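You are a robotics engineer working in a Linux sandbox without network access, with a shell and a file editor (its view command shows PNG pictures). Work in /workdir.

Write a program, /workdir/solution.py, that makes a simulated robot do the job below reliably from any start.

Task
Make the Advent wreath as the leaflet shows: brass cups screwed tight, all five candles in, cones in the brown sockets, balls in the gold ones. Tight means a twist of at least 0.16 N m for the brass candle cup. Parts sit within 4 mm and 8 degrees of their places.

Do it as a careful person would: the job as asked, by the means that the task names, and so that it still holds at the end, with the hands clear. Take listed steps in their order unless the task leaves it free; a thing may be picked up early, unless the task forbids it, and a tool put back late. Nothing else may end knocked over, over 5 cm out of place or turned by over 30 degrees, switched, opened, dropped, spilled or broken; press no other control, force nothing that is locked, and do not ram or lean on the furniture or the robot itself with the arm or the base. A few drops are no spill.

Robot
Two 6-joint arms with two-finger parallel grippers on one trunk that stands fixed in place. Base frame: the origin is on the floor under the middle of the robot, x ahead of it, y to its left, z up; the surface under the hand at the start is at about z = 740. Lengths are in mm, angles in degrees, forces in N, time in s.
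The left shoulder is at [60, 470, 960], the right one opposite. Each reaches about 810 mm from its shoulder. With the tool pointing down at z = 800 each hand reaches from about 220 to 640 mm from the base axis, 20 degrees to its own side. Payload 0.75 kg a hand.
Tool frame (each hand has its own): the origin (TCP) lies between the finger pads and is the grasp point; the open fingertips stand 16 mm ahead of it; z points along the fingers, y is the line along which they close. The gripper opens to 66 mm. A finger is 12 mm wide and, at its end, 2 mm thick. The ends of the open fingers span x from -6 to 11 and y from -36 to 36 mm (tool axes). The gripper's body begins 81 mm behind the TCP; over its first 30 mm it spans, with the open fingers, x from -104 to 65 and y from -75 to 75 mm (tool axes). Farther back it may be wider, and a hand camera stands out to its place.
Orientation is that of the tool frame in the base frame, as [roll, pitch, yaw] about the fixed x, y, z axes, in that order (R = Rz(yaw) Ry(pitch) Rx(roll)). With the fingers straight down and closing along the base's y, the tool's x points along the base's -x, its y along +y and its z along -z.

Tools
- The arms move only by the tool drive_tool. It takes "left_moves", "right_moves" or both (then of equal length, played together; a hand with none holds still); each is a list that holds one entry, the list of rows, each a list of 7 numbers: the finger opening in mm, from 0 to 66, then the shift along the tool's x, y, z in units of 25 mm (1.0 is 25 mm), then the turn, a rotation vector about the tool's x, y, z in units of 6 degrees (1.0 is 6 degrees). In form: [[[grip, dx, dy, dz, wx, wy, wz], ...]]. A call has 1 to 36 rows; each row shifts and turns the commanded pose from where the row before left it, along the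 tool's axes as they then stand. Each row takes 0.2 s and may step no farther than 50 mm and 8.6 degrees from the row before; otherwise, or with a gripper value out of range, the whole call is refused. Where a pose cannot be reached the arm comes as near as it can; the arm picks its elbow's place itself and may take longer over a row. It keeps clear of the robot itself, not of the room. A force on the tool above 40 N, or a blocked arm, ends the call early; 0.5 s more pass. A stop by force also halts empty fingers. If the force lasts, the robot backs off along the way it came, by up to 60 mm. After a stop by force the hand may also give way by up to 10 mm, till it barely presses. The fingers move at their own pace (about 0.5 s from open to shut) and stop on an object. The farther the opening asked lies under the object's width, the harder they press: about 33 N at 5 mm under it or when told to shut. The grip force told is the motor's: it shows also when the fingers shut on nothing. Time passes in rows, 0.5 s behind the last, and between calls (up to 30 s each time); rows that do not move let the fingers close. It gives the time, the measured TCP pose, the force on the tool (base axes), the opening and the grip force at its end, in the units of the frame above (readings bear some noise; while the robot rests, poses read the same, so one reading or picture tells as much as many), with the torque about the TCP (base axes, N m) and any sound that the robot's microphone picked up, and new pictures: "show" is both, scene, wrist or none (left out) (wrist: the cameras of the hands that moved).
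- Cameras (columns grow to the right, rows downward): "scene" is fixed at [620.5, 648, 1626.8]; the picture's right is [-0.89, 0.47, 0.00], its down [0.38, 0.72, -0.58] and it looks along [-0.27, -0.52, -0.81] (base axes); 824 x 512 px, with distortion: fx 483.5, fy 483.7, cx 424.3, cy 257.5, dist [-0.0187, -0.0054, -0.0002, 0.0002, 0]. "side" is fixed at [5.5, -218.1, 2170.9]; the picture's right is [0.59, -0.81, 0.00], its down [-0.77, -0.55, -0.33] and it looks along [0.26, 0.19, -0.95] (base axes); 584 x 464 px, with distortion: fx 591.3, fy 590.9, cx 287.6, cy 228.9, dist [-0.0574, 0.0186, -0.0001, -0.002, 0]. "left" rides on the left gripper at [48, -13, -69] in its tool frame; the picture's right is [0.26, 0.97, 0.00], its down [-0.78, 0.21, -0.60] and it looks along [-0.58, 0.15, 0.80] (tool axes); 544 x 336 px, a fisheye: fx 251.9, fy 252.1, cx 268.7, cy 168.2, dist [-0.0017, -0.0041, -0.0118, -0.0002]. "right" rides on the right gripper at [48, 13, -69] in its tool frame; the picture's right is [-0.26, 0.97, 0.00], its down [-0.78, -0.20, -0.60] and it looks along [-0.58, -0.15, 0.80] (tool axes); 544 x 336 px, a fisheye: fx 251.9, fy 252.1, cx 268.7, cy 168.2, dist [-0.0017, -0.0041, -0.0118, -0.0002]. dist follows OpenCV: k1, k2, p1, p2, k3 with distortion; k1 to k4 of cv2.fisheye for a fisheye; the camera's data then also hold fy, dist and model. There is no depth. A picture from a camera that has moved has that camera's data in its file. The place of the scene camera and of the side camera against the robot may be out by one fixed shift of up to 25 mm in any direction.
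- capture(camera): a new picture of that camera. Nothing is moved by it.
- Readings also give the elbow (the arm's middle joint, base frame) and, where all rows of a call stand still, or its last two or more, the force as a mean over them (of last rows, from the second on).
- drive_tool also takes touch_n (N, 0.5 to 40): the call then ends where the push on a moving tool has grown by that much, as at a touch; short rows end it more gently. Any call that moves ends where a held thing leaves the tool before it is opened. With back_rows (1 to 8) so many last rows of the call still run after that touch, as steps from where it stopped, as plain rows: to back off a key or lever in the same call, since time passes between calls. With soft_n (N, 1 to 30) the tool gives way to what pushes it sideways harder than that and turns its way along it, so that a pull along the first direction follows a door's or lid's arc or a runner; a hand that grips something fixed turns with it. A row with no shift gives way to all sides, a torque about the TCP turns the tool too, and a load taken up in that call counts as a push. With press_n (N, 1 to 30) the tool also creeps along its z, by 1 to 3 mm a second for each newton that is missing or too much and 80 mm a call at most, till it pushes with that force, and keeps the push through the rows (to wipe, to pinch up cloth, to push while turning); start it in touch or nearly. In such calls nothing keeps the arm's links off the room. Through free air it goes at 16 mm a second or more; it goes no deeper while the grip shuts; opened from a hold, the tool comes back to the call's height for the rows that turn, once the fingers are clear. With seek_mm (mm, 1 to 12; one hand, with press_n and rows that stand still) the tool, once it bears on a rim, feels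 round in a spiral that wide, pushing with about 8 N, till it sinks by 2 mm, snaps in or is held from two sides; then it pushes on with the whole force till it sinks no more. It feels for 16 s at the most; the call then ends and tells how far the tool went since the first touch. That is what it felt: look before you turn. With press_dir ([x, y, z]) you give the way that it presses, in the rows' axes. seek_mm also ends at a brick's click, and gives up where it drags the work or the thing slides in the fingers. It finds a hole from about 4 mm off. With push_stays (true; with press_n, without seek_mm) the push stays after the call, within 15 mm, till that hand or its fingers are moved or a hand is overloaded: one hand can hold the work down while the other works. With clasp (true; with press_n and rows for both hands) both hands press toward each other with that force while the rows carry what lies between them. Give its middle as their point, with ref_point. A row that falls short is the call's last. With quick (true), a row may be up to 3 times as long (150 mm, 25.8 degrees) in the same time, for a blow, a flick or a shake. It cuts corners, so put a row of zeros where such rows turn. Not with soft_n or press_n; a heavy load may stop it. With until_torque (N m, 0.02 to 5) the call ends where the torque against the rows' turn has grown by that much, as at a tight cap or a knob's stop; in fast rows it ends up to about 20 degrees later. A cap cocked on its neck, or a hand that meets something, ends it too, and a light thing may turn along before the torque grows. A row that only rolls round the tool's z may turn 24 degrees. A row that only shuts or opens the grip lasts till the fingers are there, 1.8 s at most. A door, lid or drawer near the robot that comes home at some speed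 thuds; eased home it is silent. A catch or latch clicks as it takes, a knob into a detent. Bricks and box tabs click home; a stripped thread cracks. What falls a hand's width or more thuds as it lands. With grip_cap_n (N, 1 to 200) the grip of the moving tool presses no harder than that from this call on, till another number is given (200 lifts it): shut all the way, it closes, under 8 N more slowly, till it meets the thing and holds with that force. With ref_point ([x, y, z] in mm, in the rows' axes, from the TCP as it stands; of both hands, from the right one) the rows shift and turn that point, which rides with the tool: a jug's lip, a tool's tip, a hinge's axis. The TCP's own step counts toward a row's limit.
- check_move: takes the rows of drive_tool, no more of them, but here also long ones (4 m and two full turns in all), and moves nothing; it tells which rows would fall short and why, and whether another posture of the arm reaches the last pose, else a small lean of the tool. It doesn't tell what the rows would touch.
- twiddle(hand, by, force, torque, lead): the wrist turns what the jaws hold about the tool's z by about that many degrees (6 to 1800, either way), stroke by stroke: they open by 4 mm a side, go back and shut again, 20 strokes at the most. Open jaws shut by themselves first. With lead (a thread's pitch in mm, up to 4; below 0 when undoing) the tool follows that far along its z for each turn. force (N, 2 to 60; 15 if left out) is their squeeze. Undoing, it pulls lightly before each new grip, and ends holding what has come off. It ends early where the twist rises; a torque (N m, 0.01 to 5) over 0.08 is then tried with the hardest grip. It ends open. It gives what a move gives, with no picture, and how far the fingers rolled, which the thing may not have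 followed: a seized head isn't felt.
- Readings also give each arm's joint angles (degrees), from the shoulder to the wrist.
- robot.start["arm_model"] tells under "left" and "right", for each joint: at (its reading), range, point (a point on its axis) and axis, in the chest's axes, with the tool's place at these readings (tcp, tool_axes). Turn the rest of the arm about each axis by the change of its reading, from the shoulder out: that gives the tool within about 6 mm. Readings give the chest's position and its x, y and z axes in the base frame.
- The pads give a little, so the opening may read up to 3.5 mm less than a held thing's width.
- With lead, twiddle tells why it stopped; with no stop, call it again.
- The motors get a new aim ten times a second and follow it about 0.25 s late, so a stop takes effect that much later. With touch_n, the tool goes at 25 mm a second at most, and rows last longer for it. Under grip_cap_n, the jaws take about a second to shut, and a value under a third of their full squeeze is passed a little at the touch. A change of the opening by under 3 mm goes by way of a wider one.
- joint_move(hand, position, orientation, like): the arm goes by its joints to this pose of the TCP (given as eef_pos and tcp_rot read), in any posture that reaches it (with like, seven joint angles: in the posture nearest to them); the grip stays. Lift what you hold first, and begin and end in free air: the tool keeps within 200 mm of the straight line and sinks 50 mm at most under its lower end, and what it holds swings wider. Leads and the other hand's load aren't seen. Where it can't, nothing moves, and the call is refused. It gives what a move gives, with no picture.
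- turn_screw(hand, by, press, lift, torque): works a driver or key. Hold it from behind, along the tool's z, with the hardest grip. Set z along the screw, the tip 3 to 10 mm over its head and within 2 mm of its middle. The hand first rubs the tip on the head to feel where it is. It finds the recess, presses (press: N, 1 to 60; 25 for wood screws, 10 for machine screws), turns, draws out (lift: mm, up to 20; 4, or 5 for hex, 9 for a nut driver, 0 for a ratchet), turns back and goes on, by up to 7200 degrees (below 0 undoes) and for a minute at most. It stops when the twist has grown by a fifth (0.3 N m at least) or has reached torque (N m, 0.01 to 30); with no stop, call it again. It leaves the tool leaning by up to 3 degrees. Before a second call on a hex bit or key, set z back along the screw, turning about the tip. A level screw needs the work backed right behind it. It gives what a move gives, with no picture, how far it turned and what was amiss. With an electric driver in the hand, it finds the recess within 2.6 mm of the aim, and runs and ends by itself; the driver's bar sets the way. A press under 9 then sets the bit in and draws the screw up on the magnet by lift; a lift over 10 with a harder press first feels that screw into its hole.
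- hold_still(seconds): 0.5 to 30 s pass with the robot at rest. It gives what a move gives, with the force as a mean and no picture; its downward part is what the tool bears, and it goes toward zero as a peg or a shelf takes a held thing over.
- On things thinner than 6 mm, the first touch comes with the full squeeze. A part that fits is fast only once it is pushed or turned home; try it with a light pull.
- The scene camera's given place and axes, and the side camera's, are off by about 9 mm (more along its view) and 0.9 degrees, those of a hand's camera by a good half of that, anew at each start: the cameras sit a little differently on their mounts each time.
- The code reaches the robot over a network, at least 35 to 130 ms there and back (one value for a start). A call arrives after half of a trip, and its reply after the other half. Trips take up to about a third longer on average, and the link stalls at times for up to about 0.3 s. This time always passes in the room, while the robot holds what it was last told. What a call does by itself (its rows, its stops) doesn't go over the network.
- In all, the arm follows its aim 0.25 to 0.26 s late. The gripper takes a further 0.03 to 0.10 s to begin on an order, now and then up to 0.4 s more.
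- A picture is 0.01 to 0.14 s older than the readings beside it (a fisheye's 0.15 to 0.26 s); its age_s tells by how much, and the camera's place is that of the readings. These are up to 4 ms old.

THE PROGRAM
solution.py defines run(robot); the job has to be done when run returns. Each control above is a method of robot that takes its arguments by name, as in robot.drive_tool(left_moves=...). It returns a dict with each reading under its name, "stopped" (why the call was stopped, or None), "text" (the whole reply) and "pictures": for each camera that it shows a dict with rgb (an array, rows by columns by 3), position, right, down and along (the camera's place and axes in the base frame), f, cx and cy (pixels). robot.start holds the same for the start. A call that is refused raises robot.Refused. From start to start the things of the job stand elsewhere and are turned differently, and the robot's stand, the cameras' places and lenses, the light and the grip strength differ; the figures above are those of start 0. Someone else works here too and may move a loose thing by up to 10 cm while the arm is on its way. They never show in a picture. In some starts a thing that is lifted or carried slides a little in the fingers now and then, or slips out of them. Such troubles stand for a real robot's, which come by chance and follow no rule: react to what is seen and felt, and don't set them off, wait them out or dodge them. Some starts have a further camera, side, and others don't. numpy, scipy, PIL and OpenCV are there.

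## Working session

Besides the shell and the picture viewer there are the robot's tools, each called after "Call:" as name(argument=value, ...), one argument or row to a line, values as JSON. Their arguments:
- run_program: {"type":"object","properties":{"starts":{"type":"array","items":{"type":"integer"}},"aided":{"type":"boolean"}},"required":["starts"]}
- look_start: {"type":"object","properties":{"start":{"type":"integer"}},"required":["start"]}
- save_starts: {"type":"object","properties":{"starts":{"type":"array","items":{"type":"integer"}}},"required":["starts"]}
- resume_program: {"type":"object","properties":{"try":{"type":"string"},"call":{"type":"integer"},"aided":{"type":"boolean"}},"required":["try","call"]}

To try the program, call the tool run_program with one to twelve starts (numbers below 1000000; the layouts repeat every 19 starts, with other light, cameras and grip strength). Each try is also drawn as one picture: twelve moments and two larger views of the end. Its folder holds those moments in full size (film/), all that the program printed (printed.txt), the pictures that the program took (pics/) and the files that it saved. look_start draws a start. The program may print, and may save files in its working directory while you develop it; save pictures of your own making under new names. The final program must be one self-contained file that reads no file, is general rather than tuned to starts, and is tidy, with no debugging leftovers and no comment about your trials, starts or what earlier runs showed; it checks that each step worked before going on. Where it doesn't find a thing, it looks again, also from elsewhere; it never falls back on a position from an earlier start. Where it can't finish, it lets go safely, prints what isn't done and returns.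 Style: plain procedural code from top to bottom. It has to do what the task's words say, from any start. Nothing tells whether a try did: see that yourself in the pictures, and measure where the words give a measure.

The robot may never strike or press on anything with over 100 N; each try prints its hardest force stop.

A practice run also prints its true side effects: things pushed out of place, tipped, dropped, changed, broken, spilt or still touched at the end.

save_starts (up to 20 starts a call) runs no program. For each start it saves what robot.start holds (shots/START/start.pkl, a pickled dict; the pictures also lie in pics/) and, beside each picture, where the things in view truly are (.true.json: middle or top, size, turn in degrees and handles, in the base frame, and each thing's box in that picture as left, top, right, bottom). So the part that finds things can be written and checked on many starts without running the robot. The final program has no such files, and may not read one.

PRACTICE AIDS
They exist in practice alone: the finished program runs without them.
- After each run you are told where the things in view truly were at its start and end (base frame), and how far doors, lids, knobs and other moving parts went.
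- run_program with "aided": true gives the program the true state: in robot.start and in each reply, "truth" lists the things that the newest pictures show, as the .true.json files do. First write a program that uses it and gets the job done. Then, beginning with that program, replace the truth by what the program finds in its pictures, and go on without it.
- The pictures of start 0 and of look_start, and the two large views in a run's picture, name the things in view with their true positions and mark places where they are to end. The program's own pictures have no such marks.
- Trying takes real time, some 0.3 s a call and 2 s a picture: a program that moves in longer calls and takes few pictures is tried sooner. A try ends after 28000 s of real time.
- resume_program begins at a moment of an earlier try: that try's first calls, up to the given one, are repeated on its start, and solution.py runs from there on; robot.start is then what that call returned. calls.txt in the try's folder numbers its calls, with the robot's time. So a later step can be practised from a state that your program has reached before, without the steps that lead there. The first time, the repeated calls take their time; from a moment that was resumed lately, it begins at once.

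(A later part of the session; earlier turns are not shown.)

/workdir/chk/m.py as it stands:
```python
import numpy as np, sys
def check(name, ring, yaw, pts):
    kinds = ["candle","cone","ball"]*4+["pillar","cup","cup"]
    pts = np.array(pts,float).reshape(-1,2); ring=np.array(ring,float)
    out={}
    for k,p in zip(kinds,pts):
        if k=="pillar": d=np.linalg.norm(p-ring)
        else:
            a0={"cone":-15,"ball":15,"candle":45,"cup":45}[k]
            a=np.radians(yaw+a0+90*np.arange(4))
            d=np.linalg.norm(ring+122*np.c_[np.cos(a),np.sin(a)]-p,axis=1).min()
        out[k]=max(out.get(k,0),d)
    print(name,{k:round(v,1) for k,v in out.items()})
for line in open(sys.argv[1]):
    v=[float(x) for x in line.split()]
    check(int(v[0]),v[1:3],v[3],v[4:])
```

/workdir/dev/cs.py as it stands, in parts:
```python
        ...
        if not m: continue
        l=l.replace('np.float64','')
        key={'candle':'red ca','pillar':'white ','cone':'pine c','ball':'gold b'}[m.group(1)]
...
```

Call:
run_program(
  starts=[412,413,414,415,416,417,418,5003,61234,777001,250420,999331],
)

```text
start 412: the program ran to its end; ended at 1428 s after 1078 calls; force stops 0; side effects: none; picture: runs/033_start412/film.png
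truly, at the start (base frame, mm): fir wreath ring middle [386.0, -63.0, 759.0], turned -92.0 degrees; red candle middle [526.0, -273.0, 821.0], turned -81.0 degrees; pine cone pick middle [288.0, 158.0, 775.0], turned -29.0 degrees; gold ball pick middle [386.0, 418.0, 774.0], turned 90.0 degrees; red candle middle [535.0, -329.0, 821.0], turned -81.0 degrees; pine cone pick middle [575.0, 423.0, 775.0], turned -137.0 degrees; gold ball pick middle [571.0, 264.0, 773.0], turned 87.0 degrees; red candle middle [543.0, -384.0, 821.0], turned -81.0 degrees; pine cone pick middle [579.0, 197.0, 775.0], turned -130.0 degrees; gold ball pick middle [467.0, 427.0, 774.0], turned -29.0 degrees; red candle middle [551.0, -439.0, 821.0], turned -81.0 degrees; pine cone pick middle [449.0, 148.0, 775.0], turned -10.0 degrees; gold ball pick middle [348.0, 149.0, 774.0], turned 93.0 degrees; white pillar candle middle [332.0, -401.0, 790.0], turned 76.0 degrees; brass candle cup middle [309.0, -589.0, 758.0], turned -29.0 degrees; brass candle cup middle [412.0, -393.0, 758.0], turned 88.0 degrees
truly, at the end (base frame, mm): fir wreath ring middle [390.0, -59.0, 759.0], turned -86.0 degrees; red candle middle [470.0, 33.0, 850.0], turned -38.0 degrees; pine cone pick middle [367.0, -177.0, 795.0], turned -82.0 degrees; gold ball pick middle [352.0, 55.0, 793.0], turned 121.0 degrees; red candle middle [310.0, -151.0, 850.0], turned -47.0 degrees; pine cone pick middle [270.0, -35.0, 795.0], turned -172.0 degrees; gold ball pick middle [505.0, -20.0, 793.0], turned 108.0 degrees; red candle middle [481.0, -139.0, 850.0], turned -99.0 degrees; pine cone pick middle [507.0, -83.0, 795.0], turned -133.0 degrees; gold ball pick middle [274.0, -98.0, 793.0], turned -32.0 degrees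; red candle middle [298.0, 21.0, 850.0], turned -67.0 degrees; pine cone pick middle [414.0, 61.0, 795.0], turned 10.0 degrees; gold ball pick middle [429.0, -174.0, 793.0], turned 23.0 degrees; white pillar candle middle [390.0, -58.0, 801.0], turned 113.0 degrees; brass candle cup middle [309.0, -150.0, 780.0], turned 4.0 degrees; brass candle cup middle [298.0, 22.0, 780.0], turned 151.0 degrees
Trouble: the fingers did not get round a ball

start 413: the program ran to its end; ended at 1530 s after 1125 calls; force stops 0; side effects: none; picture: runs/033_start413/film.png
truly, at the start (base frame, mm): fir wreath ring middle [415.0, -55.0, 759.0], turned -90.0 degrees; red candle middle [503.0, -293.0, 821.0], turned -90.0 degrees; pine cone pick middle [394.0, 379.0, 775.0], turned -6.0 degrees; gold ball pick middle [287.0, 239.0, 779.0], turned -76.0 degrees; red candle middle [503.0, -349.0, 821.0], turned -90.0 degrees; pine cone pick middle [431.0, 163.0, 775.0], turned 34.0 degrees; gold ball pick middle [568.0, 265.0, 773.0], turned 166.0 degrees; red candle middle [503.0, -405.0, 821.0], turned -90.0 degrees; pine cone pick middle [591.0, 343.0, 775.0], turned 16.0 degrees; gold ball pick middle [491.0, 162.0, 774.0], turned 86.0 degrees; red candle middle [503.0, -461.0, 821.0], turned -90.0 degrees; pine cone pick middle [277.0, 157.0, 775.0], turned -146.0 degrees; gold ball pick middle [297.0, 359.0, 774.0], turned 62.0 degrees; white pillar candle middle [417.0, -403.0, 790.0], turned -48.0 degrees; brass candle cup middle [319.0, -545.0, 758.0], turned 81.0 degrees; brass candle cup middle [430.0, -266.0, 758.0], turned -24.0 degrees
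truly, at the end (base frame, mm): fir wreath ring middle [415.0, -50.0, 759.0], turned -79.0 degrees; red candle middle [347.0, -152.0, 850.0], turned -65.0 degrees; pine cone pick middle [422.0, 73.0, 795.0], turned 51.0 degrees; gold ball pick middle [304.0, -102.0, 793.0], turned -171.0 degrees; red candle middle [315.0, 18.0, 850.0], turned -74.0 degrees; pine cone pick middle [294.0, -41.0, 795.0], turned -37.0 degrees; gold ball pick middle [468.0, -158.0, 793.0], turned 133.0 degrees; red candle middle [516.0, -120.0, 850.0], turned -102.0 degrees; pine cone pick middle [537.0, -60.0, 795.0], turned 6.0 degrees; gold ball pick middle [525.0, 2.0, 793.0], turned 32.0 degrees; red candle middle [484.0, 51.0, 850.0], turned -57.0 degrees; pine cone pick middle [407.0, -174.0, 795.0], turned -146.0 degrees; gold ball pick middle [363.0, 59.0, 794.0], turned -41.0 degrees; white pillar candle middle [415.0, -51.0, 801.0], turned -16.0 degrees; brass candle cup middle [484.0, 50.0, 780.0], turned -141.0 degrees; brass candle cup middle [516.0, -119.0, 780.0], turned 20.0 degrees
Trouble: a part slipped out of the right hand

start 414: the program ran to its end; ended at 1274 s after 1032 calls; force stops 0; side effects: none; picture: runs/033_start414/film.png
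truly, at the start (base frame, mm): fir wreath ring middle [375.0, -46.0, 759.0], turned -93.0 degrees; red candle middle [517.0, -302.0, 821.0], turned -90.0 degrees; pine cone pick middle [255.0, 403.0, 775.0], turned -84.0 degrees; gold ball pick middle [596.0, 192.0, 774.0], turned 98.0 degrees; red candle middle [518.0, -358.0, 821.0], turned -90.0 degrees; pine cone pick middle [529.0, 360.0, 775.0], turned 164.0 degrees; gold ball pick middle [501.0, 435.0, 773.0], turned 97.0 degrees; red candle middle [518.0, -414.0, 821.0], turned -90.0 degrees; pine cone pick middle [284.0, 175.0, 775.0], turned 45.0 degrees; gold ball pick middle [488.0, 164.0, 774.0], turned 31.0 degrees; red candle middle [518.0, -470.0, 821.0], turned -90.0 degrees; pine cone pick middle [378.0, 157.0, 775.0], turned -23.0 degrees; gold ball pick middle [537.0, 273.0, 774.0], turned -123.0 degrees; white pillar candle middle [347.0, -396.0, 790.0], turned -173.0 degrees; brass candle cup middle [397.0, -263.0, 758.0], turned -101.0 degrees; brass candle cup middle [617.0, -393.0, 758.0], turned 15.0 degrees
truly, at the end (base frame, mm): fir wreath ring middle [381.0, -36.0, 759.0], turned -90.0 degrees; red candle middle [295.0, -124.0, 850.0], turned -54.0 degrees; pine cone pick middle [263.0, -8.0, 795.0], turned -75.0 degrees; gold ball pick middle [413.0, -154.0, 793.0], turned 52.0 degrees; red candle middle [467.0, -122.0, 850.0], turned -94.0 degrees; pine cone pick middle [412.0, 81.0, 795.0], turned 70.0 degrees; gold ball pick middle [265.0, -70.0, 794.0], turned 61.0 degrees; red candle middle [294.0, 49.0, 850.0], turned -62.0 degrees; pine cone pick middle [499.0, -69.0, 795.0], turned 47.0 degrees; gold ball pick middle [498.0, -4.0, 793.0], turned 65.0 degrees; red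 candle middle [466.0, 50.0, 850.0], turned -55.0 degrees; pine cone pick middle [351.0, -154.0, 795.0], turned 33.0 degrees; gold ball pick middle [348.0, 81.0, 793.0], turned -136.0 degrees; white pillar candle middle [380.0, -36.0, 801.0], turned -134.0 degrees; brass candle cup middle [294.0, 49.0, 780.0], turned -83.0 degrees; brass candle cup middle [295.0, -123.0, 780.0], turned 62.0 degrees

start 415: the program ran to its end; ended at 1337 s after 1105 calls; force stops 0; side effects: none; picture: runs/033_start415/film.png
truly, at the start (base frame, mm): fir wreath ring middle [427.0, -62.0, 759.0], turned -92.0 degrees; red candle middle [525.0, -294.0, 821.0], turned -93.0 degrees; pine cone pick middle [297.0, 155.0, 775.0], turned -175.0 degrees; gold ball pick middle [414.0, 149.0, 774.0], turned 21.0 degrees; red candle middle [522.0, -350.0, 821.0], turned -93.0 degrees; pine cone pick middle [502.0, 153.0, 775.0], turned -51.0 degrees; gold ball pick middle [618.0, 285.0, 773.0], turned 178.0 degrees; red candle middle [518.0, -406.0, 821.0], turned -93.0 degrees; pine cone pick middle [419.0, 422.0, 775.0], turned -113.0 degrees; gold ball pick middle [598.0, 158.0, 774.0], turned -100.0 degrees; red candle middle [515.0, -462.0, 821.0], turned -93.0 degrees; pine cone pick middle [297.0, 433.0, 775.0], turned 92.0 degrees; gold ball pick middle [495.0, 405.0, 774.0], turned 21.0 degrees; white pillar candle middle [430.0, -307.0, 790.0], turned -14.0 degrees; brass candle cup middle [293.0, -437.0, 758.0], turned -146.0 degrees; brass candle cup middle [245.0, -363.0, 758.0], turned 56.0 degrees
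truly, at the end (base frame, mm): fir wreath ring middle [432.0, -49.0, 759.0], turned -75.0 degrees; red candle middle [369.0, -155.0, 850.0], turned -70.0 degrees; pine cone pick middle [428.0, -170.0, 795.0], turned 114.0 degrees; gold ball pick middle [492.0, -153.0, 793.0], turned 102.0 degrees; red candle middle [326.0, 12.0, 850.0], turned -77.0 degrees; pine cone pick middle [551.0, -50.0, 795.0], turned -75.0 degrees; gold ball pick middle [325.0, -108.0, 794.0], turned 130.0 degrees; red candle middle [537.0, -111.0, 850.0], turned -80.0 degrees; pine cone pick middle [310.0, -48.0, 795.0], turned 116.0 degrees; gold ball pick middle [536.0, 10.0, 794.0], turned -144.0 degrees; red candle middle [493.0, 56.0, 850.0], turned -63.0 degrees; pine cone pick middle [431.0, 71.0, 795.0], turned -35.0 degrees; gold ball pick middle [372.0, 57.0, 793.0], turned -67.0 degrees; white pillar candle middle [432.0, -49.0, 801.0], turned 10.0 degrees; brass candle cup middle [537.0, -111.0, 780.0], turned -95.0 degrees; brass candle cup middle [493.0, 56.0, 780.0], turned 15.0 degrees

start 416: the program ran to its end; ended at 1838 s after 1447 calls; force stops 0; side effects: none; picture: runs/033_start416/film.png
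truly, at the start (base frame, mm): fir wreath ring middle [439.0, -51.0, 759.0], turned -91.0 degrees; red candle middle [525.0, -271.0, 821.0], turned -90.0 degrees; pine cone pick middle [484.0, 210.0, 775.0], turned -121.0 degrees; gold ball pick middle [224.0, 193.0, 774.0], turned 97.0 degrees; red candle middle [525.0, -327.0, 821.0], turned -90.0 degrees; pine cone pick middle [402.0, 173.0, 775.0], turned -23.0 degrees; gold ball pick middle [662.0, 300.0, 773.0], turned 78.0 degrees; red candle middle [525.0, -383.0, 821.0], turned -90.0 degrees; pine cone pick middle [580.0, 168.0, 775.0], turned 95.0 degrees; gold ball pick middle [396.0, 409.0, 774.0], turned 47.0 degrees; red candle middle [525.0, -439.0, 821.0], turned -90.0 degrees; pine cone pick middle [330.0, 451.0, 775.0], turned 107.0 degrees; gold ball pick middle [586.0, 246.0, 774.0], turned -122.0 degrees; white pillar candle middle [402.0, -498.0, 790.0], turned -7.0 degrees; brass candle cup middle [355.0, -272.0, 758.0], turned 70.0 degrees; brass candle cup middle [281.0, -308.0, 758.0], turned -143.0 degrees
truly, at the end (base frame, mm): fir wreath ring middle [441.0, -48.0, 759.0], turned -80.0 degrees; red candle middle [371.0, -148.0, 850.0], turned -68.0 degrees; pine cone pick middle [452.0, 74.0, 795.0], turned 106.0 degrees; gold ball pick middle [389.0, 62.0, 793.0], turned -166.0 degrees; red candle middle [341.0, 23.0, 850.0], turned -76.0 degrees; pine cone pick middle [560.0, -61.0, 795.0], turned -85.0 degrees; gold ball pick middle [553.0, 3.0, 794.0], turned 10.0 degrees; red candle middle [541.0, -118.0, 850.0], turned -80.0 degrees; pine cone pick middle [427.0, -169.0, 795.0], turned 20.0 degrees; gold ball pick middle [330.0, -101.0, 794.0], turned -66.0 degrees; red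 candle middle [511.0, 52.0, 850.0], turned -67.0 degrees; pine cone pick middle [321.0, -38.0, 795.0], turned -24.0 degrees; gold ball pick middle [494.0, -158.0, 793.0], turned -171.0 degrees; white pillar candle middle [441.0, -48.0, 801.0], turned 16.0 degrees; brass candle cup middle [370.0, -148.0, 780.0], turned 97.0 degrees; brass candle cup middle [341.0, 22.0, 780.0], turned -160.0 degrees
Trouble: a cup is not where it was thought to be
Trouble: a part slipped out of the right hand
Trouble: a part slipped out of the right hand

start 417: the program ran to its end; ended at 1361 s after 1082 calls; force stops 0; side effects: none; picture: runs/033_start417/film.png
truly, at the start (base frame, mm): fir wreath ring middle [417.0, -66.0, 759.0], turned -92.0 degrees; red candle middle [525.0, -286.0, 821.0], turned -93.0 degrees; pine cone pick middle [292.0, 159.0, 775.0], turned -174.0 degrees; gold ball pick middle [421.0, 166.0, 774.0], turned -22.0 degrees; red candle middle [522.0, -342.0, 821.0], turned -93.0 degrees; pine cone pick middle [547.0, 409.0, 775.0], turned -99.0 degrees; gold ball pick middle [269.0, 418.0, 773.0], turned 81.0 degrees; red candle middle [519.0, -398.0, 821.0], turned -93.0 degrees; pine cone pick middle [486.0, 423.0, 775.0], turned -19.0 degrees; gold ball pick middle [613.0, 357.0, 774.0], turned -59.0 degrees; red candle middle [515.0, -454.0, 821.0], turned -93.0 degrees; pine cone pick middle [648.0, 231.0, 775.0], turned -62.0 degrees; gold ball pick middle [494.0, 173.0, 774.0], turned 93.0 degrees; white pillar candle middle [439.0, -413.0, 790.0], turned 99.0 degrees; brass candle cup middle [399.0, -496.0, 758.0], turned -72.0 degrees; brass candle cup middle [429.0, -273.0, 758.0], turned 81.0 degrees
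truly, at the end (base frame, mm): fir wreath ring middle [414.0, -65.0, 759.0], turned -78.0 degrees; red candle middle [347.0, -167.0, 850.0], turned -69.0 degrees; pine cone pick middle [407.0, -186.0, 795.0], turned -146.0 degrees; gold ball pick middle [305.0, -121.0, 793.0], turned -96.0 degrees; red candle middle [312.0, 2.0, 850.0], turned -76.0 degrees; pine cone pick middle [421.0, 58.0, 795.0], turned 175.0 degrees; gold ball pick middle [361.0, 43.0, 793.0], turned -34.0 degrees; red candle middle [516.0, -132.0, 850.0], turned -96.0 degrees; pine cone pick middle [292.0, -57.0, 795.0], turned -140.0 degrees; gold ball pick middle [469.0, -173.0, 793.0], turned -176.0 degrees; red candle middle [481.0, 38.0, 850.0], turned -62.0 degrees; pine cone pick middle [536.0, -72.0, 795.0], turned -171.0 degrees; gold ball pick middle [523.0, -10.0, 793.0], turned 37.0 degrees; white pillar candle middle [414.0, -65.0, 801.0], turned 140.0 degrees; brass candle cup middle [516.0, -131.0, 780.0], turned -57.0 degrees; brass candle cup middle [312.0, 2.0, 780.0], turned 134.0 degrees

start 418: the program ran to its end; ended at 1461 s after 1126 calls; force stops 0; side effects: none; picture: runs/033_start418/film.png
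truly, at the start (base frame, mm): fir wreath ring middle [392.0, 12.0, 759.0], turned -179.0 degrees; red candle middle [483.0, -238.0, 821.0], turned -89.0 degrees; pine cone pick middle [226.0, 222.0, 775.0], turned 143.0 degrees; gold ball pick middle [571.0, 417.0, 774.0], turned 174.0 degrees; red candle middle [484.0, -294.0, 821.0], turned -89.0 degrees; pine cone pick middle [267.0, 460.0, 775.0], turned 140.0 degrees; gold ball pick middle [470.0, 220.0, 773.0], turned 137.0 degrees; red candle middle [485.0, -350.0, 821.0], turned -89.0 degrees; pine cone pick middle [430.0, 461.0, 775.0], turned 76.0 degrees; gold ball pick middle [491.0, 511.0, 774.0], turned 16.0 degrees; red candle middle [485.0, -406.0, 821.0], turned -89.0 degrees; pine cone pick middle [351.0, 249.0, 775.0], turned -166.0 degrees; gold ball pick middle [586.0, 323.0, 774.0], turned 10.0 degrees; white pillar candle middle [379.0, -416.0, 790.0], turned 177.0 degrees; brass candle cup middle [407.0, -284.0, 758.0], turned 174.0 degrees; brass candle cup middle [213.0, -312.0, 758.0], turned 160.0 degrees
truly, at the end (base frame, mm): fir wreath ring middle [398.0, 19.0, 759.0], turned 177.0 degrees; red candle middle [307.0, -63.0, 850.0], turned -59.0 degrees; pine cone pick middle [360.0, -98.0, 795.0], turned -117.0 degrees; gold ball pick middle [520.0, 44.0, 794.0], turned 168.0 degrees; red candle middle [479.0, -72.0, 850.0], turned -98.0 degrees; pine cone pick middle [436.0, 135.0, 795.0], turned 162.0 degrees; gold ball pick middle [278.0, -7.0, 793.0], turned 149.0 degrees; red candle middle [316.0, 109.0, 850.0], turned -69.0 degrees; pine cone pick middle [514.0, -19.0, 795.0], turned 73.0 degrees; gold ball pick middle [375.0, 136.0, 793.0], turned -20.0 degrees; red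 candle middle [489.0, 100.0, 850.0], turned -59.0 degrees; pine cone pick middle [284.0, 58.0, 795.0], turned -174.0 degrees; gold ball pick middle [424.0, -101.0, 793.0], turned 28.0 degrees; white pillar candle middle [398.0, 19.0, 801.0], turned -78.0 degrees; brass candle cup middle [480.0, -72.0, 780.0], turned 86.0 degrees; brass candle cup middle [317.0, 109.0, 780.0], turned -117.0 degrees

start 5003: the program ran to its end; ended at 1551 s after 1157 calls; force stops 0; side effects: none; picture: runs/033_start5003/film.png
truly, at the start (base frame, mm): fir wreath ring middle [352.0, -9.0, 759.0], turned -89.0 degrees; red candle middle [492.0, -261.0, 821.0], turned -98.0 degrees; pine cone pick middle [257.0, 513.0, 775.0], turned -157.0 degrees; gold ball pick middle [477.0, 511.0, 774.0], turned 92.0 degrees; red candle middle [484.0, -316.0, 821.0], turned -98.0 degrees; pine cone pick middle [344.0, 485.0, 775.0], turned 147.0 degrees; gold ball pick middle [292.0, 230.0, 773.0], turned -171.0 degrees; red candle middle [476.0, -372.0, 821.0], turned -98.0 degrees; pine cone pick middle [444.0, 186.0, 775.0], turned -91.0 degrees; gold ball pick middle [383.0, 194.0, 774.0], turned 31.0 degrees; red candle middle [469.0, -427.0, 821.0], turned -98.0 degrees; pine cone pick middle [597.0, 417.0, 775.0], turned 33.0 degrees; gold ball pick middle [481.0, 288.0, 774.0], turned -8.0 degrees; white pillar candle middle [366.0, -406.0, 790.0], turned -65.0 degrees; brass candle cup middle [393.0, -275.0, 758.0], turned -172.0 degrees; brass candle cup middle [216.0, -405.0, 758.0], turned -160.0 degrees
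truly, at the end (base frame, mm): fir wreath ring middle [357.0, -4.0, 759.0], turned -86.0 degrees; red candle middle [277.0, -97.0, 850.0], turned -64.0 degrees; pine cone pick middle [380.0, 115.0, 795.0], turned -154.0 degrees; gold ball pick middle [472.0, 35.0, 793.0], turned 86.0 degrees; red candle middle [449.0, -85.0, 850.0], turned -88.0 degrees; pine cone pick middle [237.0, 19.0, 795.0], turned 121.0 degrees; gold ball pick middle [318.0, 110.0, 794.0], turned -148.0 degrees; red candle middle [264.0, 75.0, 850.0], turned -71.0 degrees; pine cone pick middle [477.0, -26.0, 795.0], turned -13.0 degrees; gold ball pick middle [397.0, -118.0, 793.0], turned 102.0 degrees; red candle middle [437.0, 87.0, 850.0], turned -48.0 degrees; pine cone pick middle [332.0, -125.0, 795.0], turned 20.0 degrees; gold ball pick middle [241.0, -46.0, 794.0], turned -39.0 degrees; white pillar candle middle [357.0, -4.0, 801.0], turned -20.0 degrees; brass candle cup middle [449.0, -85.0, 780.0], turned -161.0 degrees; brass candle cup middle [437.0, 88.0, 780.0], turned -154.0 degrees
Trouble: the fingers did not close well on a cup
Trouble: a cup is not where it was thought to be

start 61234: the program ran to its end; ended at 1350 s after 1065 calls; force stops 0; side effects: none; picture: runs/033_start61234/film.png
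truly, at the start (base frame, mm): fir wreath ring middle [427.0, -62.0, 759.0], turned -92.0 degrees; red candle middle [525.0, -294.0, 821.0], turned -93.0 degrees; pine cone pick middle [297.0, 155.0, 775.0], turned -175.0 degrees; gold ball pick middle [414.0, 149.0, 774.0], turned 21.0 degrees; red candle middle [522.0, -350.0, 821.0], turned -93.0 degrees; pine cone pick middle [502.0, 153.0, 775.0], turned -51.0 degrees; gold ball pick middle [618.0, 285.0, 773.0], turned 178.0 degrees; red candle middle [518.0, -406.0, 821.0], turned -93.0 degrees; pine cone pick middle [419.0, 422.0, 775.0], turned -113.0 degrees; gold ball pick middle [598.0, 158.0, 774.0], turned -100.0 degrees; red candle middle [515.0, -462.0, 821.0], turned -93.0 degrees; pine cone pick middle [297.0, 433.0, 775.0], turned 92.0 degrees; gold ball pick middle [495.0, 405.0, 774.0], turned 21.0 degrees; white pillar candle middle [430.0, -307.0, 790.0], turned -14.0 degrees; brass candle cup middle [293.0, -437.0, 758.0], turned -146.0 degrees; brass candle cup middle [245.0, -363.0, 758.0], turned 56.0 degrees
truly, at the end (base frame, mm): fir wreath ring middle [432.0, -55.0, 759.0], turned -75.0 degrees; red candle middle [371.0, -160.0, 850.0], turned -70.0 degrees; pine cone pick middle [433.0, -176.0, 795.0], turned 112.0 degrees; gold ball pick middle [494.0, -158.0, 793.0], turned 102.0 degrees; red candle middle [327.0, 6.0, 850.0], turned -78.0 degrees; pine cone pick middle [555.0, -55.0, 795.0], turned -77.0 degrees; gold ball pick middle [327.0, -116.0, 793.0], turned 131.0 degrees; red candle middle [538.0, -116.0, 850.0], turned -96.0 degrees; pine cone pick middle [311.0, -54.0, 795.0], turned 116.0 degrees; gold ball pick middle [538.0, 6.0, 793.0], turned -144.0 degrees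; red candle middle [493.0, 51.0, 850.0], turned -64.0 degrees; pine cone pick middle [431.0, 69.0, 795.0], turned -34.0 degrees; gold ball pick middle [372.0, 50.0, 794.0], turned -71.0 degrees; white pillar candle middle [432.0, -54.0, 801.0], turned 10.0 degrees; brass candle cup middle [538.0, -115.0, 780.0], turned -136.0 degrees; brass candle cup middle [493.0, 51.0, 780.0], turned 29.0 degrees

start 777001: the program ran to its end; ended at 1379 s after 1052 calls; force stops 0; side effects: none; picture: runs/033_start777001/film.png
truly, at the start (base frame, mm): fir wreath ring middle [375.0, -46.0, 759.0], turned -93.0 degrees; red candle middle [517.0, -302.0, 821.0], turned -90.0 degrees; pine cone pick middle [255.0, 403.0, 775.0], turned -84.0 degrees; gold ball pick middle [596.0, 193.0, 774.0], turned 98.0 degrees; red candle middle [518.0, -358.0, 821.0], turned -90.0 degrees; pine cone pick middle [529.0, 360.0, 775.0], turned 164.0 degrees; gold ball pick middle [501.0, 435.0, 773.0], turned 97.0 degrees; red candle middle [518.0, -414.0, 821.0], turned -90.0 degrees; pine cone pick middle [284.0, 175.0, 775.0], turned 45.0 degrees; gold ball pick middle [488.0, 164.0, 774.0], turned 31.0 degrees; red candle middle [518.0, -470.0, 821.0], turned -90.0 degrees; pine cone pick middle [378.0, 157.0, 775.0], turned -23.0 degrees; gold ball pick middle [537.0, 274.0, 774.0], turned -122.0 degrees; white pillar candle middle [347.0, -395.0, 790.0], turned -172.0 degrees; brass candle cup middle [397.0, -263.0, 758.0], turned -101.0 degrees; brass candle cup middle [617.0, -392.0, 758.0], turned 15.0 degrees
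truly, at the end (base frame, mm): fir wreath ring middle [373.0, -42.0, 759.0], turned -90.0 degrees; red candle middle [459.0, 45.0, 850.0], turned -27.0 degrees; pine cone pick middle [256.0, -13.0, 795.0], turned -56.0 degrees; gold ball pick middle [407.0, -159.0, 794.0], turned 19.0 degrees; red candle middle [288.0, -129.0, 850.0], turned -46.0 degrees; pine cone pick middle [405.0, 76.0, 795.0], turned 83.0 degrees; gold ball pick middle [254.0, -75.0, 793.0], turned 79.0 degrees; red candle middle [460.0, -128.0, 850.0], turned -87.0 degrees; pine cone pick middle [492.0, -75.0, 795.0], turned 70.0 degrees; gold ball pick middle [491.0, -10.0, 793.0], turned 35.0 degrees; red candle middle [286.0, 44.0, 850.0], turned -69.0 degrees; pine cone pick middle [345.0, -159.0, 795.0], turned 33.0 degrees; gold ball pick middle [342.0, 75.0, 794.0], turned -138.0 degrees; white pillar candle middle [373.0, -41.0, 801.0], turned -134.0 degrees; brass candle cup middle [287.0, 44.0, 780.0], turned -90.0 degrees; brass candle cup middle [288.0, -129.0, 780.0], turned 73.0 degrees

start 250420: the program ran to its end; ended at 1721 s after 1430 calls; force stops 0; side effects: none; picture: runs/033_start250420/film.png
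truly, at the start (base frame, mm): fir wreath ring middle [392.0, 12.0, 759.0], turned -179.0 degrees; red candle middle [483.0, -238.0, 821.0], turned -89.0 degrees; pine cone pick middle [226.0, 222.0, 775.0], turned 143.0 degrees; gold ball pick middle [571.0, 417.0, 774.0], turned 174.0 degrees; red candle middle [484.0, -294.0, 821.0], turned -89.0 degrees; pine cone pick middle [267.0, 460.0, 775.0], turned 140.0 degrees; gold ball pick middle [470.0, 220.0, 773.0], turned 137.0 degrees; red candle middle [485.0, -350.0, 821.0], turned -89.0 degrees; pine cone pick middle [430.0, 461.0, 775.0], turned 76.0 degrees; gold ball pick middle [491.0, 511.0, 774.0], turned 16.0 degrees; red candle middle [485.0, -406.0, 821.0], turned -89.0 degrees; pine cone pick middle [351.0, 249.0, 775.0], turned -166.0 degrees; gold ball pick middle [586.0, 323.0, 774.0], turned 10.0 degrees; white pillar candle middle [379.0, -416.0, 790.0], turned 177.0 degrees; brass candle cup middle [407.0, -284.0, 758.0], turned 174.0 degrees; brass candle cup middle [213.0, -312.0, 758.0], turned 160.0 degrees
truly, at the end (base frame, mm): fir wreath ring middle [399.0, 9.0, 759.0], turned 177.0 degrees; red candle middle [310.0, -74.0, 850.0], turned -60.0 degrees; pine cone pick middle [361.0, -106.0, 795.0], turned -119.0 degrees; gold ball pick middle [427.0, -110.0, 793.0], turned -146.0 degrees; red candle middle [482.0, -81.0, 850.0], turned -84.0 degrees; pine cone pick middle [436.0, 125.0, 795.0], turned 176.0 degrees; gold ball pick middle [280.0, -17.0, 793.0], turned 148.0 degrees; red candle middle [317.0, 98.0, 850.0], turned -69.0 degrees; pine cone pick middle [516.0, -27.0, 795.0], turned 75.0 degrees; gold ball pick middle [375.0, 128.0, 794.0], turned -20.0 degrees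; red candle middle [489.0, 91.0, 850.0], turned -46.0 degrees; pine cone pick middle [284.0, 47.0, 795.0], turned -9.0 degrees; gold ball pick middle [520.0, 33.0, 793.0], turned -23.0 degrees; white pillar candle middle [399.0, 9.0, 801.0], turned -114.0 degrees; brass candle cup middle [309.0, -74.0, 780.0], turned 86.0 degrees; brass candle cup middle [489.0, 91.0, 780.0], turned -71.0 degrees
Trouble: a part slipped out of the right hand
Trouble: the pillar did not go into its place

start 999331: the program ran to its end; ended at 1711 s after 1487 calls; force stops 0; side effects: none; picture: runs/033_start999331/film.png
truly, at the start (base frame, mm): fir wreath ring middle [431.0, -3.0, 759.0], turned -93.0 degrees; red candle middle [577.0, -236.0, 821.0], turned -80.0 degrees; pine cone pick middle [344.0, 217.0, 775.0], turned 85.0 degrees; gold ball pick middle [400.0, 216.0, 774.0], turned 5.0 degrees; red candle middle [586.0, -291.0, 821.0], turned -80.0 degrees; pine cone pick middle [600.0, 302.0, 775.0], turned 155.0 degrees; gold ball pick middle [483.0, 451.0, 773.0], turned -145.0 degrees; red candle middle [595.0, -347.0, 821.0], turned -80.0 degrees; pine cone pick middle [294.0, 485.0, 775.0], turned -134.0 degrees; gold ball pick middle [408.0, 484.0, 774.0], turned 47.0 degrees; red candle middle [605.0, -402.0, 821.0], turned -80.0 degrees; pine cone pick middle [595.0, 228.0, 775.0], turned 84.0 degrees; gold ball pick middle [478.0, 221.0, 774.0], turned 94.0 degrees; white pillar candle middle [486.0, -379.0, 790.0], turned -51.0 degrees; brass candle cup middle [291.0, -236.0, 758.0], turned 42.0 degrees; brass candle cup middle [347.0, -419.0, 758.0], turned 145.0 degrees
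truly, at the end (base frame, mm): fir wreath ring middle [413.0, 3.0, 759.0], turned -97.0 degrees; red candle middle [318.0, -73.0, 850.0], turned -48.0 degrees; pine cone pick middle [458.0, 116.0, 795.0], turned 40.0 degrees; gold ball pick middle [535.0, 19.0, 793.0], turned -62.0 degrees; red candle middle [489.0, -93.0, 850.0], turned -92.0 degrees; pine cone pick middle [526.0, -44.0, 795.0], turned 144.0 degrees; gold ball pick middle [290.0, -16.0, 793.0], turned 88.0 degrees; red candle middle [337.0, 99.0, 850.0], turned -70.0 degrees; pine cone pick middle [300.0, 46.0, 795.0], turned 43.0 degrees; gold ball pick middle [395.0, 124.0, 793.0], turned -87.0 degrees; red candle middle [508.0, 79.0, 850.0], turned -53.0 degrees; pine cone pick middle [366.0, -109.0, 795.0], turned 15.0 degrees; gold ball pick middle [429.0, -116.0, 794.0], turned 37.0 degrees; white pillar candle middle [413.0, 3.0, 801.0], turned -11.0 degrees; brass candle cup middle [317.0, -73.0, 780.0], turned 54.0 degrees; brass candle cup middle [337.0, 99.0, 780.0], turned 7.0 degrees
```

```bash
cd /workdir/chk; cat > r33.txt <<'EOF'
412 390 -59 -86 470 33 367 -177 352 55 310 -151 270 -35 505 -20 481 -139 507 -83 274 -98 298 21 414 61 429 -174 390 -58 309 -150 298 22
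413 415 -50 -79 347 -152 422 73 304 -102 315 18 294 -41 468 -158 516 -120 537 -60 525 2 484 51 407 -174 363 59 415 -51 484 50 516 -119
414 381 -36 -90 295 -124 263 -8 413 -154 467 -122 412 81 265 -70 294 49 499 -69 498 -4 466 50 351 -154 348 81 380 -36 294 49 295 -123
415 432 -49 -75 369 -155 428 -170 492 -153 326 12 551 -50 325 -108 537 -111 310 -48 536 10 493 56 431 71 372 57 432 -49 537 -111 493 56
416 441 -48 -80 371 -148 452 74 389 62 341 23 560 -61 553 3 541 -118 427 -169 330 -101 511 52 321 -38 494 -158 441 -48 370 -148 341 22
417 414 -65 -78 347 -167 407 -186 305 -121 312 2 421 58 361 43 516 -132 292 -57 469 -173 481 38 536 -72 523 -10 414 -65 516 -131 312 2
418 398 19 177 307 -63 360 -98 520 44 479 -72 436 135 278 -7 316 109 514 -19 375 136 489 100 284 58 424 -101 398 19 480 -72 317 109
5003 357 -4 -86 277 -97 380 115 472 35 449 -85 237 19 318 110 264 75 477 -26 397 -118 437 87 332 -125 241 -46 357 -4 449 -85 437 88
61234 432 -55 -75 371 -160 433 -176 494 -158 327 6 555 -55 327 -116 538 -116 311 -54 538 6 493 51 431 69 372 50 432 -54 538 -115 493 51
777001 373 -42 -90 459 45 256 -13 407 -159 288 -129 405 76 254 -75 460 -128 492 -75 491 -10 286 44 345 -159 342 75 373 -41 287 44 288 -129
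250420 399 9 177 310 -74 361 -106 427 -110 482 -81 436 125 280 -17 317 98 516 -27 375 128 489 91 284 47 520 33 399 9 309 -74 489 91
999331 413 3 -97 318 -73 458 116 535 19 489 -93 526 -44 290 -16 337 99 300 46 395 124 508 79 366 -109 429 -116 413 3 317 -73 337 99
EOF
python3 m.py r33.txt | sed 's/np.float64//g'; cd /workdir; ls runs/033_start250420/film runs/033_start999331/film; ls runs/033_start250420/pics | head -8; cat dev/dv.py | head -40
```

```text
412 {'candle': (1.1), 'cone': (2.9), 'ball': (2.2), 'pillar': (1.0), 'cup': (1.4)}
413 {'candle': (1.8), 'cone': (2.4), 'ball': (2.0), 'pillar': (1.0), 'cup': (1.4)}
414 {'candle': (1.8), 'cone': (3.6), 'ball': (3.0), 'pillar': (1.0), 'cup': (1.5)}
415 {'candle': (2.0), 'cone': (4.1), 'ball': (2.6), 'pillar': 0, 'cup': (1.2)}
416 {'candle': (1.0), 'cone': (3.5), 'ball': (1.5), 'pillar': 0, 'cup': (1.0)}
417 {'candle': (0.9), 'cone': (1.6), 'ball': (2.5), 'pillar': 0, 'cup': (0.6)}
418 {'candle': (0.8), 'cone': (2.4), 'ball': (3.3), 'pillar': 0, 'cup': (0.9)}
5003 {'candle': (1.4), 'cone': (2.1), 'ball': (2.4), 'pillar': 0, 'cup': (1.0)}
61234 {'candle': (0.7), 'cone': (2.2), 'ball': (2.8), 'pillar': (1.0), 'cup': (1.1)}
777001 {'candle': (1.5), 'cone': (3.7), 'ball': (2.6), 'pillar': (1.0), 'cup': (1.5)}
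250420 {'candle': (2.2), 'cone': (2.0), 'ball': (2.7), 'pillar': 0, 'cup': (1.5)}
999331 {'candle': (1.4), 'cone': (2.7), 'ball': (3.0), 'pillar': 0, 'cup': (0.9)}
runs/033_start250420/film:
00_0s.png
01_51s.png
02_99s.png
03_156s.png
04_257s.png
05_404s.png
06_629s.png
07_821s.png
08_1013s.png
09_1184s.png
10_1460s.png
11_1721s.png

runs/033_start999331/film:
00_0s.png
01_47s.png
02_96s.png
03_149s.png
04_252s.png
05_404s.png
06_627s.png
07_814s.png
08_1000s.png
09_1169s.png
10_1439s.png
11_1711s.png
000_left.json
000_left.png
000_right.json
000_right.png
000_scene.json
000_scene.png
000_side.json
000_side.png
import sys,pickle,cv2,numpy as np,glob
import core; from core import *
from mont import mont
def rundir(r): return sorted(glob.glob(f'/workdir/runs/{r}*'))[0]
def getview(run,i,state=True):
    v=pickle.load(open(f'{rundir(run)}/dbg/{i:03d}.pkl','rb'))
    rgb=cv2.imdecode(v['png'],1)
    if state: ARM.update(v["ARM"]); WORLD.update(dict({"band":36.0},**v["WORLD"]))
    v['image']=rgb.astype(np.float32); v['maps']=colour_maps(rgb,v['ARM'][v['hand']]['wood'])
    return place_camera(v) if state else v
def overlay(v,fits=(),s=2,mask=False,pts=None):
    im=cv2.resize(v['image'].astype(np.uint8)[:,:,::-1],None,fx=s,fy=s,interpolation=cv2.INTER_CUBIC)
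    im=np.ascontiguousarray((255*(im/255.)**.7).astype(np.uint8))
    if mask:
        cs,_=cv2.findContours(cv2.resize(v['free'],None,fx=s,fy=s,interpolation=cv2.INTER_NEAREST),cv2.RETR_LIST,cv2.CHAIN_APPROX_NONE); cv2.drawContours(im,cs,-1,(255,0,255),1)
    for F in fits:
        for p,g in zip(F['uv'],F['good']): cv2.circle(im,tuple(int(x) for x in np.round((p+.5)*s-.5)),1,(255,255,0) if g else (0,0,255),-1)
    if pts is not None:
        for p in project(v,pts): cv2.circle(im,tuple(int(x) for x in np.round((p+.5)*s-.5)),1,(0,255,0),-1)
    return im
if __name__=='__main__':
    run,cols,s=sys.argv[1],int(sys.argv[2]),float(sys.argv[3]); ims=[];lab=[]
    for a in sys.argv[4:]:
        v=getview(run,int(a.rstrip('mr'))); ims.append(overlay(v,() if a.endswith('r') else v['fits'],s,a.endswith('m'))); lab.append(a+' '+v['text'][:30])
    mont(ims,'/workdir/v/m1.png',cols,1,lab)
```

View /workdir/runs/033_start250420/film.png

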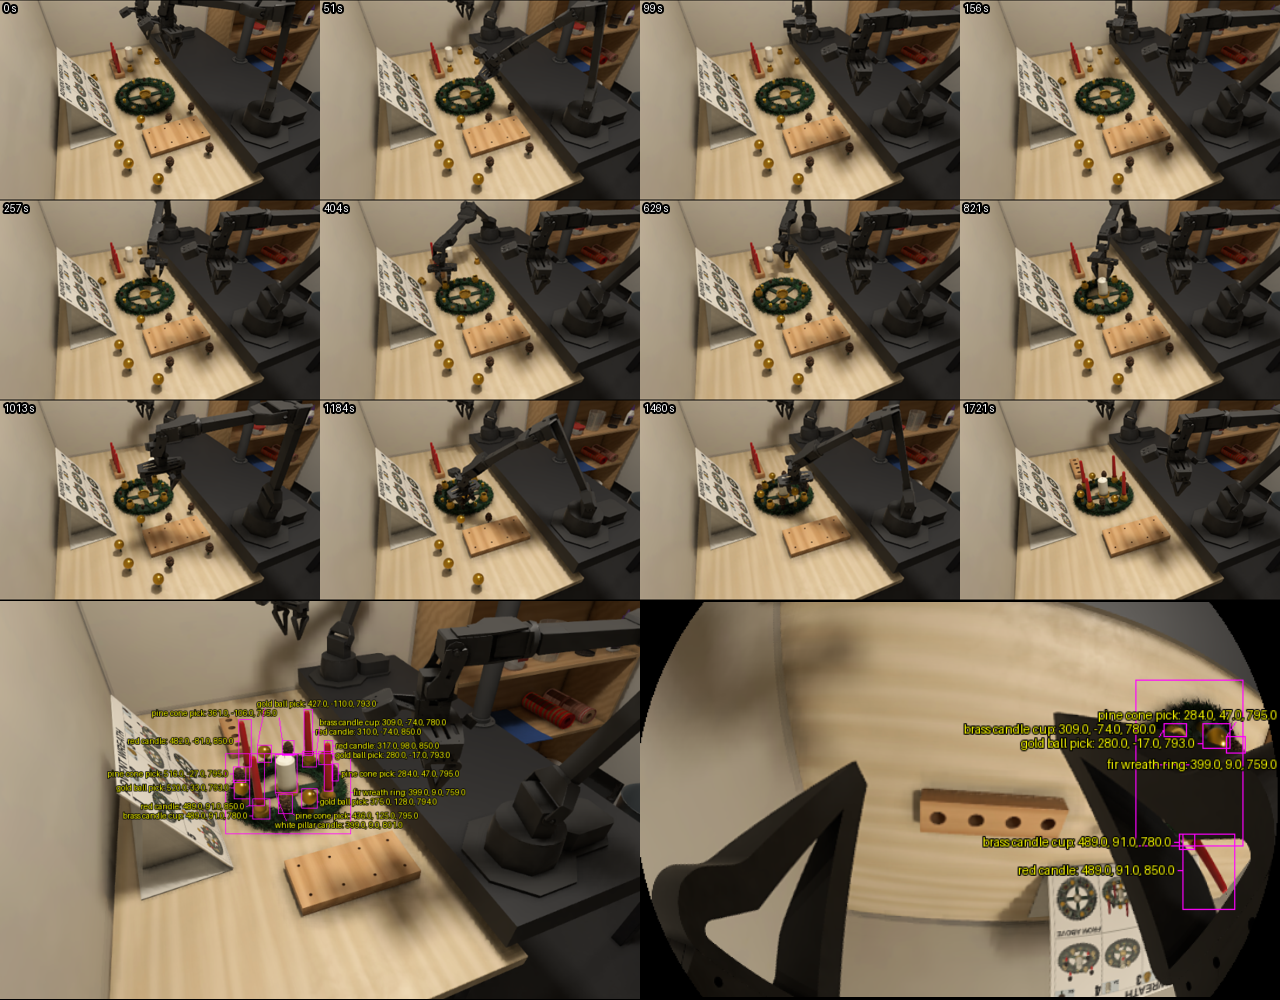

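```bash
cd /workdir/chk; cat > m2.py <<'EOF'
import numpy as np, sys
rng=np.random.default_rng(0)
kinds = np.array(["candle","cone","ball"]*4+["pillar","cup","cup"])
A0={"cone":-15,"ball":15,"candle":45,"cup":45,"pillar":0}
allp=[]
for f in sys.argv[1:]:
  for line in open(f):
    v=[float(x) for x in line.split()]
    ring,yaw,pts=np.array(v[1:3]),v[3],np.array(v[4:]).reshape(-1,2)
    ang=np.degrees(np.arctan2(*(pts-ring).T[::-1]))-yaw
    a=np.array([A0[k]+90*round((x-A0[k])/90) for k,x in zip(kinds,ang)]); r=np.where(kinds=="pillar",0,122.)
    S=rng.uniform(-.5,.5,(20000,3))
    th=np.radians(yaw+S[:,2:]+a)
    P=ring+S[:,None,:2]+r[:,None]*np.stack([np.cos(th),np.sin(th)],-1)
    sig=np.where(kinds=="cup",.33,np.where((kinds=="candle")|(kinds=="pillar"),.5,1e3))
    w=np.exp(-.5*(((P-pts)/sig[:,None])**2).sum((1,2))); w/=w.sum()
    d=np.linalg.norm((P*w[:,None,None]).sum(0)-pts,axis=1)
    allp+=list(d[(kinds=="cone")|(kinds=="ball")])
    print(int(v[0]),{str(k):float(d[kinds==k].max().round(1)) for k in ("cup","pillar","cone","ball","candle")})
print(np.histogram(allp,np.arange(0,4.6,.5)))
EOF
python3 m2.py r32.txt r33.txt
```

```text
400 {'cup': 0.3, 'pillar': 0.4, 'cone': 2.7, 'ball': 1.9, 'candle': 0.6}
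401 {'cup': 0.2, 'pillar': 0.7, 'cone': 2.7, 'ball': 2.4, 'candle': 0.8}
402 {'cup': 0.3, 'pillar': 0.7, 'cone': 2.5, 'ball': 2.0, 'candle': 0.5}
403 {'cup': 0.0, 'pillar': 0.0, 'cone': 2.1, 'ball': 2.1, 'candle': 0.0}
404 {'cup': 0.4, 'pillar': 0.6, 'cone': 2.0, 'ball': 2.6, 'candle': 0.8}
405 {'cup': 0.3, 'pillar': 0.5, 'cone': 3.0, 'ball': 2.6, 'candle': 0.3}
406 {'cup': 0.5, 'pillar': 0.3, 'cone': 2.5, 'ball': 2.4, 'candle': 0.6}
407 {'cup': 0.3, 'pillar': 0.1, 'cone': 1.5, 'ball': 2.6, 'candle': 0.8}
408 {'cup': 0.3, 'pillar': 0.2, 'cone': 2.7, 'ball': 0.9, 'candle': 1.1}
409 {'cup': 0.6, 'pillar': 1.0, 'cone': 2.2, 'ball': 2.1, 'candle': 0.5}
410 {'cup': 0.3, 'pillar': 0.7, 'cone': 2.7, 'ball': 2.1, 'candle': 0.7}
411 {'cup': 0.3, 'pillar': 0.9, 'cone': 2.9, 'ball': 3.0, 'candle': 0.7}
412 {'cup': 0.5, 'pillar': 0.7, 'cone': 2.4, 'ball': 2.4, 'candle': 0.9}
413 {'cup': 0.4, 'pillar': 0.6, 'cone': 3.0, 'ball': 2.3, 'candle': 0.9}
414 {'cup': 0.4, 'pillar': 0.8, 'cone': 2.4, 'ball': 2.3, 'candle': 0.8}
415 {'cup': 0.2, 'pillar': 0.5, 'cone': 3.3, 'ball': 2.3, 'candle': 1.1}
416 {'cup': 0.6, 'pillar': 0.2, 'cone': 3.1, 'ball': 2.0, 'candle': 0.8}
417 {'cup': 0.5, 'pillar': 0.3, 'cone': 1.0, 'ball': 2.4, 'candle': 0.6}
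418 {'cup': 0.6, 'pillar': 0.4, 'cone': 2.5, 'ball': 2.9, 'candle': 0.7}
5003 {'cup': 0.6, 'pillar': 0.4, 'cone': 1.8, 'ball': 1.9, 'candle': 1.0}
61234 {'cup': 0.5, 'pillar': 0.7, 'cone': 1.9, 'ball': 2.3, 'candle': 0.6}
777001 {'cup': 0.5, 'pillar': 0.9, 'cone': 2.6, 'ball': 1.9, 'candle': 0.6}
250420 {'cup': 0.4, 'pillar': 0.4, 'cone': 2.2, 'ball': 2.6, 'candle': 0.9}
999331 {'cup': 0.4, 'pillar': 0.1, 'cone': 2.4, 'ball': 2.5, 'candle': 0.8}
(array([40, 42, 15, 30, 45, 18,  2,  0,  0]), array([0. , 0.5, 1. , 1.5, 2. , 2.5, 3. , 3.5, 4. , 4.5]))
```

```bash
cd /workdir; python3 - <<'EOF'
import re,glob
for r in ('033_start250420','033_start999331'):
    L=[l.split() for l in open(f'runs/{r}/calls.txt')]
    caps=[(int(l[0]),float(l[1])) for l in L if l[3]=='capture']
    pics=sorted(glob.glob(f'runs/{r}/pics/*.png'))[4:]
    print(r,len(caps),len(pics),pics[:2],pics[-1])
    print(' '.join(f"{p.split('/')[-1][:5]}:{t:.0f}" for (n,t),p in list(zip(caps,pics))[::6]))
EOF
cat dev/mont.py
```

```text
033_start250420 263 263 ['runs/033_start250420/pics/007_right.png', 'runs/033_start250420/pics/010_right.png'] runs/033_start250420/pics/994_left.png
007_r:7 028_r:26 050_l:49 073_l:73 095_l:94 1023_:118 1048_:160 107_r:190 1109_:213 1139_:250 1175_:344 1208_:373 1235_:465 1259_:506 1288_:587 1323_:630 1361_:651 1398_:754 1448_:796 1463_:832 1482_:866 155_r:901 176_l:939 198_r:983 223_r:1007 277_r:1041 331_r:1079 377_r:1111 404_r:1149 453_r:1177 485_r:1218 541_r:1245 590_r:1287 619_r:1315 661_r:1364 703_r:1414 746_r:1442 794_r:1470 829_r:1513 849_l:1566 870_r:1607 905_l:1648 940_l:1674 980_l:1696
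033_start999331 248 248 ['runs/033_start999331/pics/007_right.png', 'runs/033_start999331/pics/010_right.png'] runs/033_start999331/pics/997_left.png
007_r:7 028_r:27 051_l:51 074_l:76 096_l:98 1029_:122 1061_:156 1094_:236 1126_:285 1161_:332 1201_:358 1248_:450 130_r:471 1365_:567 1403_:618 1442_:644 1489_:738 1514_:785 1534_:823 155_r:864 216_r:902 261_r:936 294_r:966 347_r:995 383_r:1027 432_r:1059 485_r:1087 520_r:1122 572_r:1154 621_r:1197 665_r:1235 698_l:1275 729_l:1317 759_r:1359 783_l:1406 813_l:1462 843_l:1520 872_l:1572 904_l:1617 936_l:1648 958_l:1671 992_l:1698
import sys, cv2, numpy as np
def mont(files, out, cols, scale=1.0, labels=None):
    ims=[cv2.imread(f) if isinstance(f,str) else f for f in files]
    ims=[cv2.resize(i,None,fx=scale,fy=scale,interpolation=cv2.INTER_CUBIC if scale>1 else cv2.INTER_AREA) for i in ims]
    h=max(i.shape[0] for i in ims); w=max(i.shape[1] for i in ims)
    rows=(len(ims)+cols-1)//cols
    M=np.zeros((rows*h,cols*w,3),np.uint8)
    for k,i in enumerate(ims):
        i=i.copy()
        t=labels[k] if labels else (files[k][-34:] if isinstance(files[k],str) else str(k))
        cv2.putText(i,t,(3,14),cv2.FONT_HERSHEY_SIMPLEX,0.45,(0,255,255),1)
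        M[(k//cols)*h:(k//cols)*h+i.shape[0],(k%cols)*w:(k%cols)*w+i.shape[1]]=i
    cv2.imwrite(out,M)
if __name__=='__main__':
    mont(sys.argv[4:],sys.argv[1],int(sys.argv[2]),float(sys.argv[3]))
```

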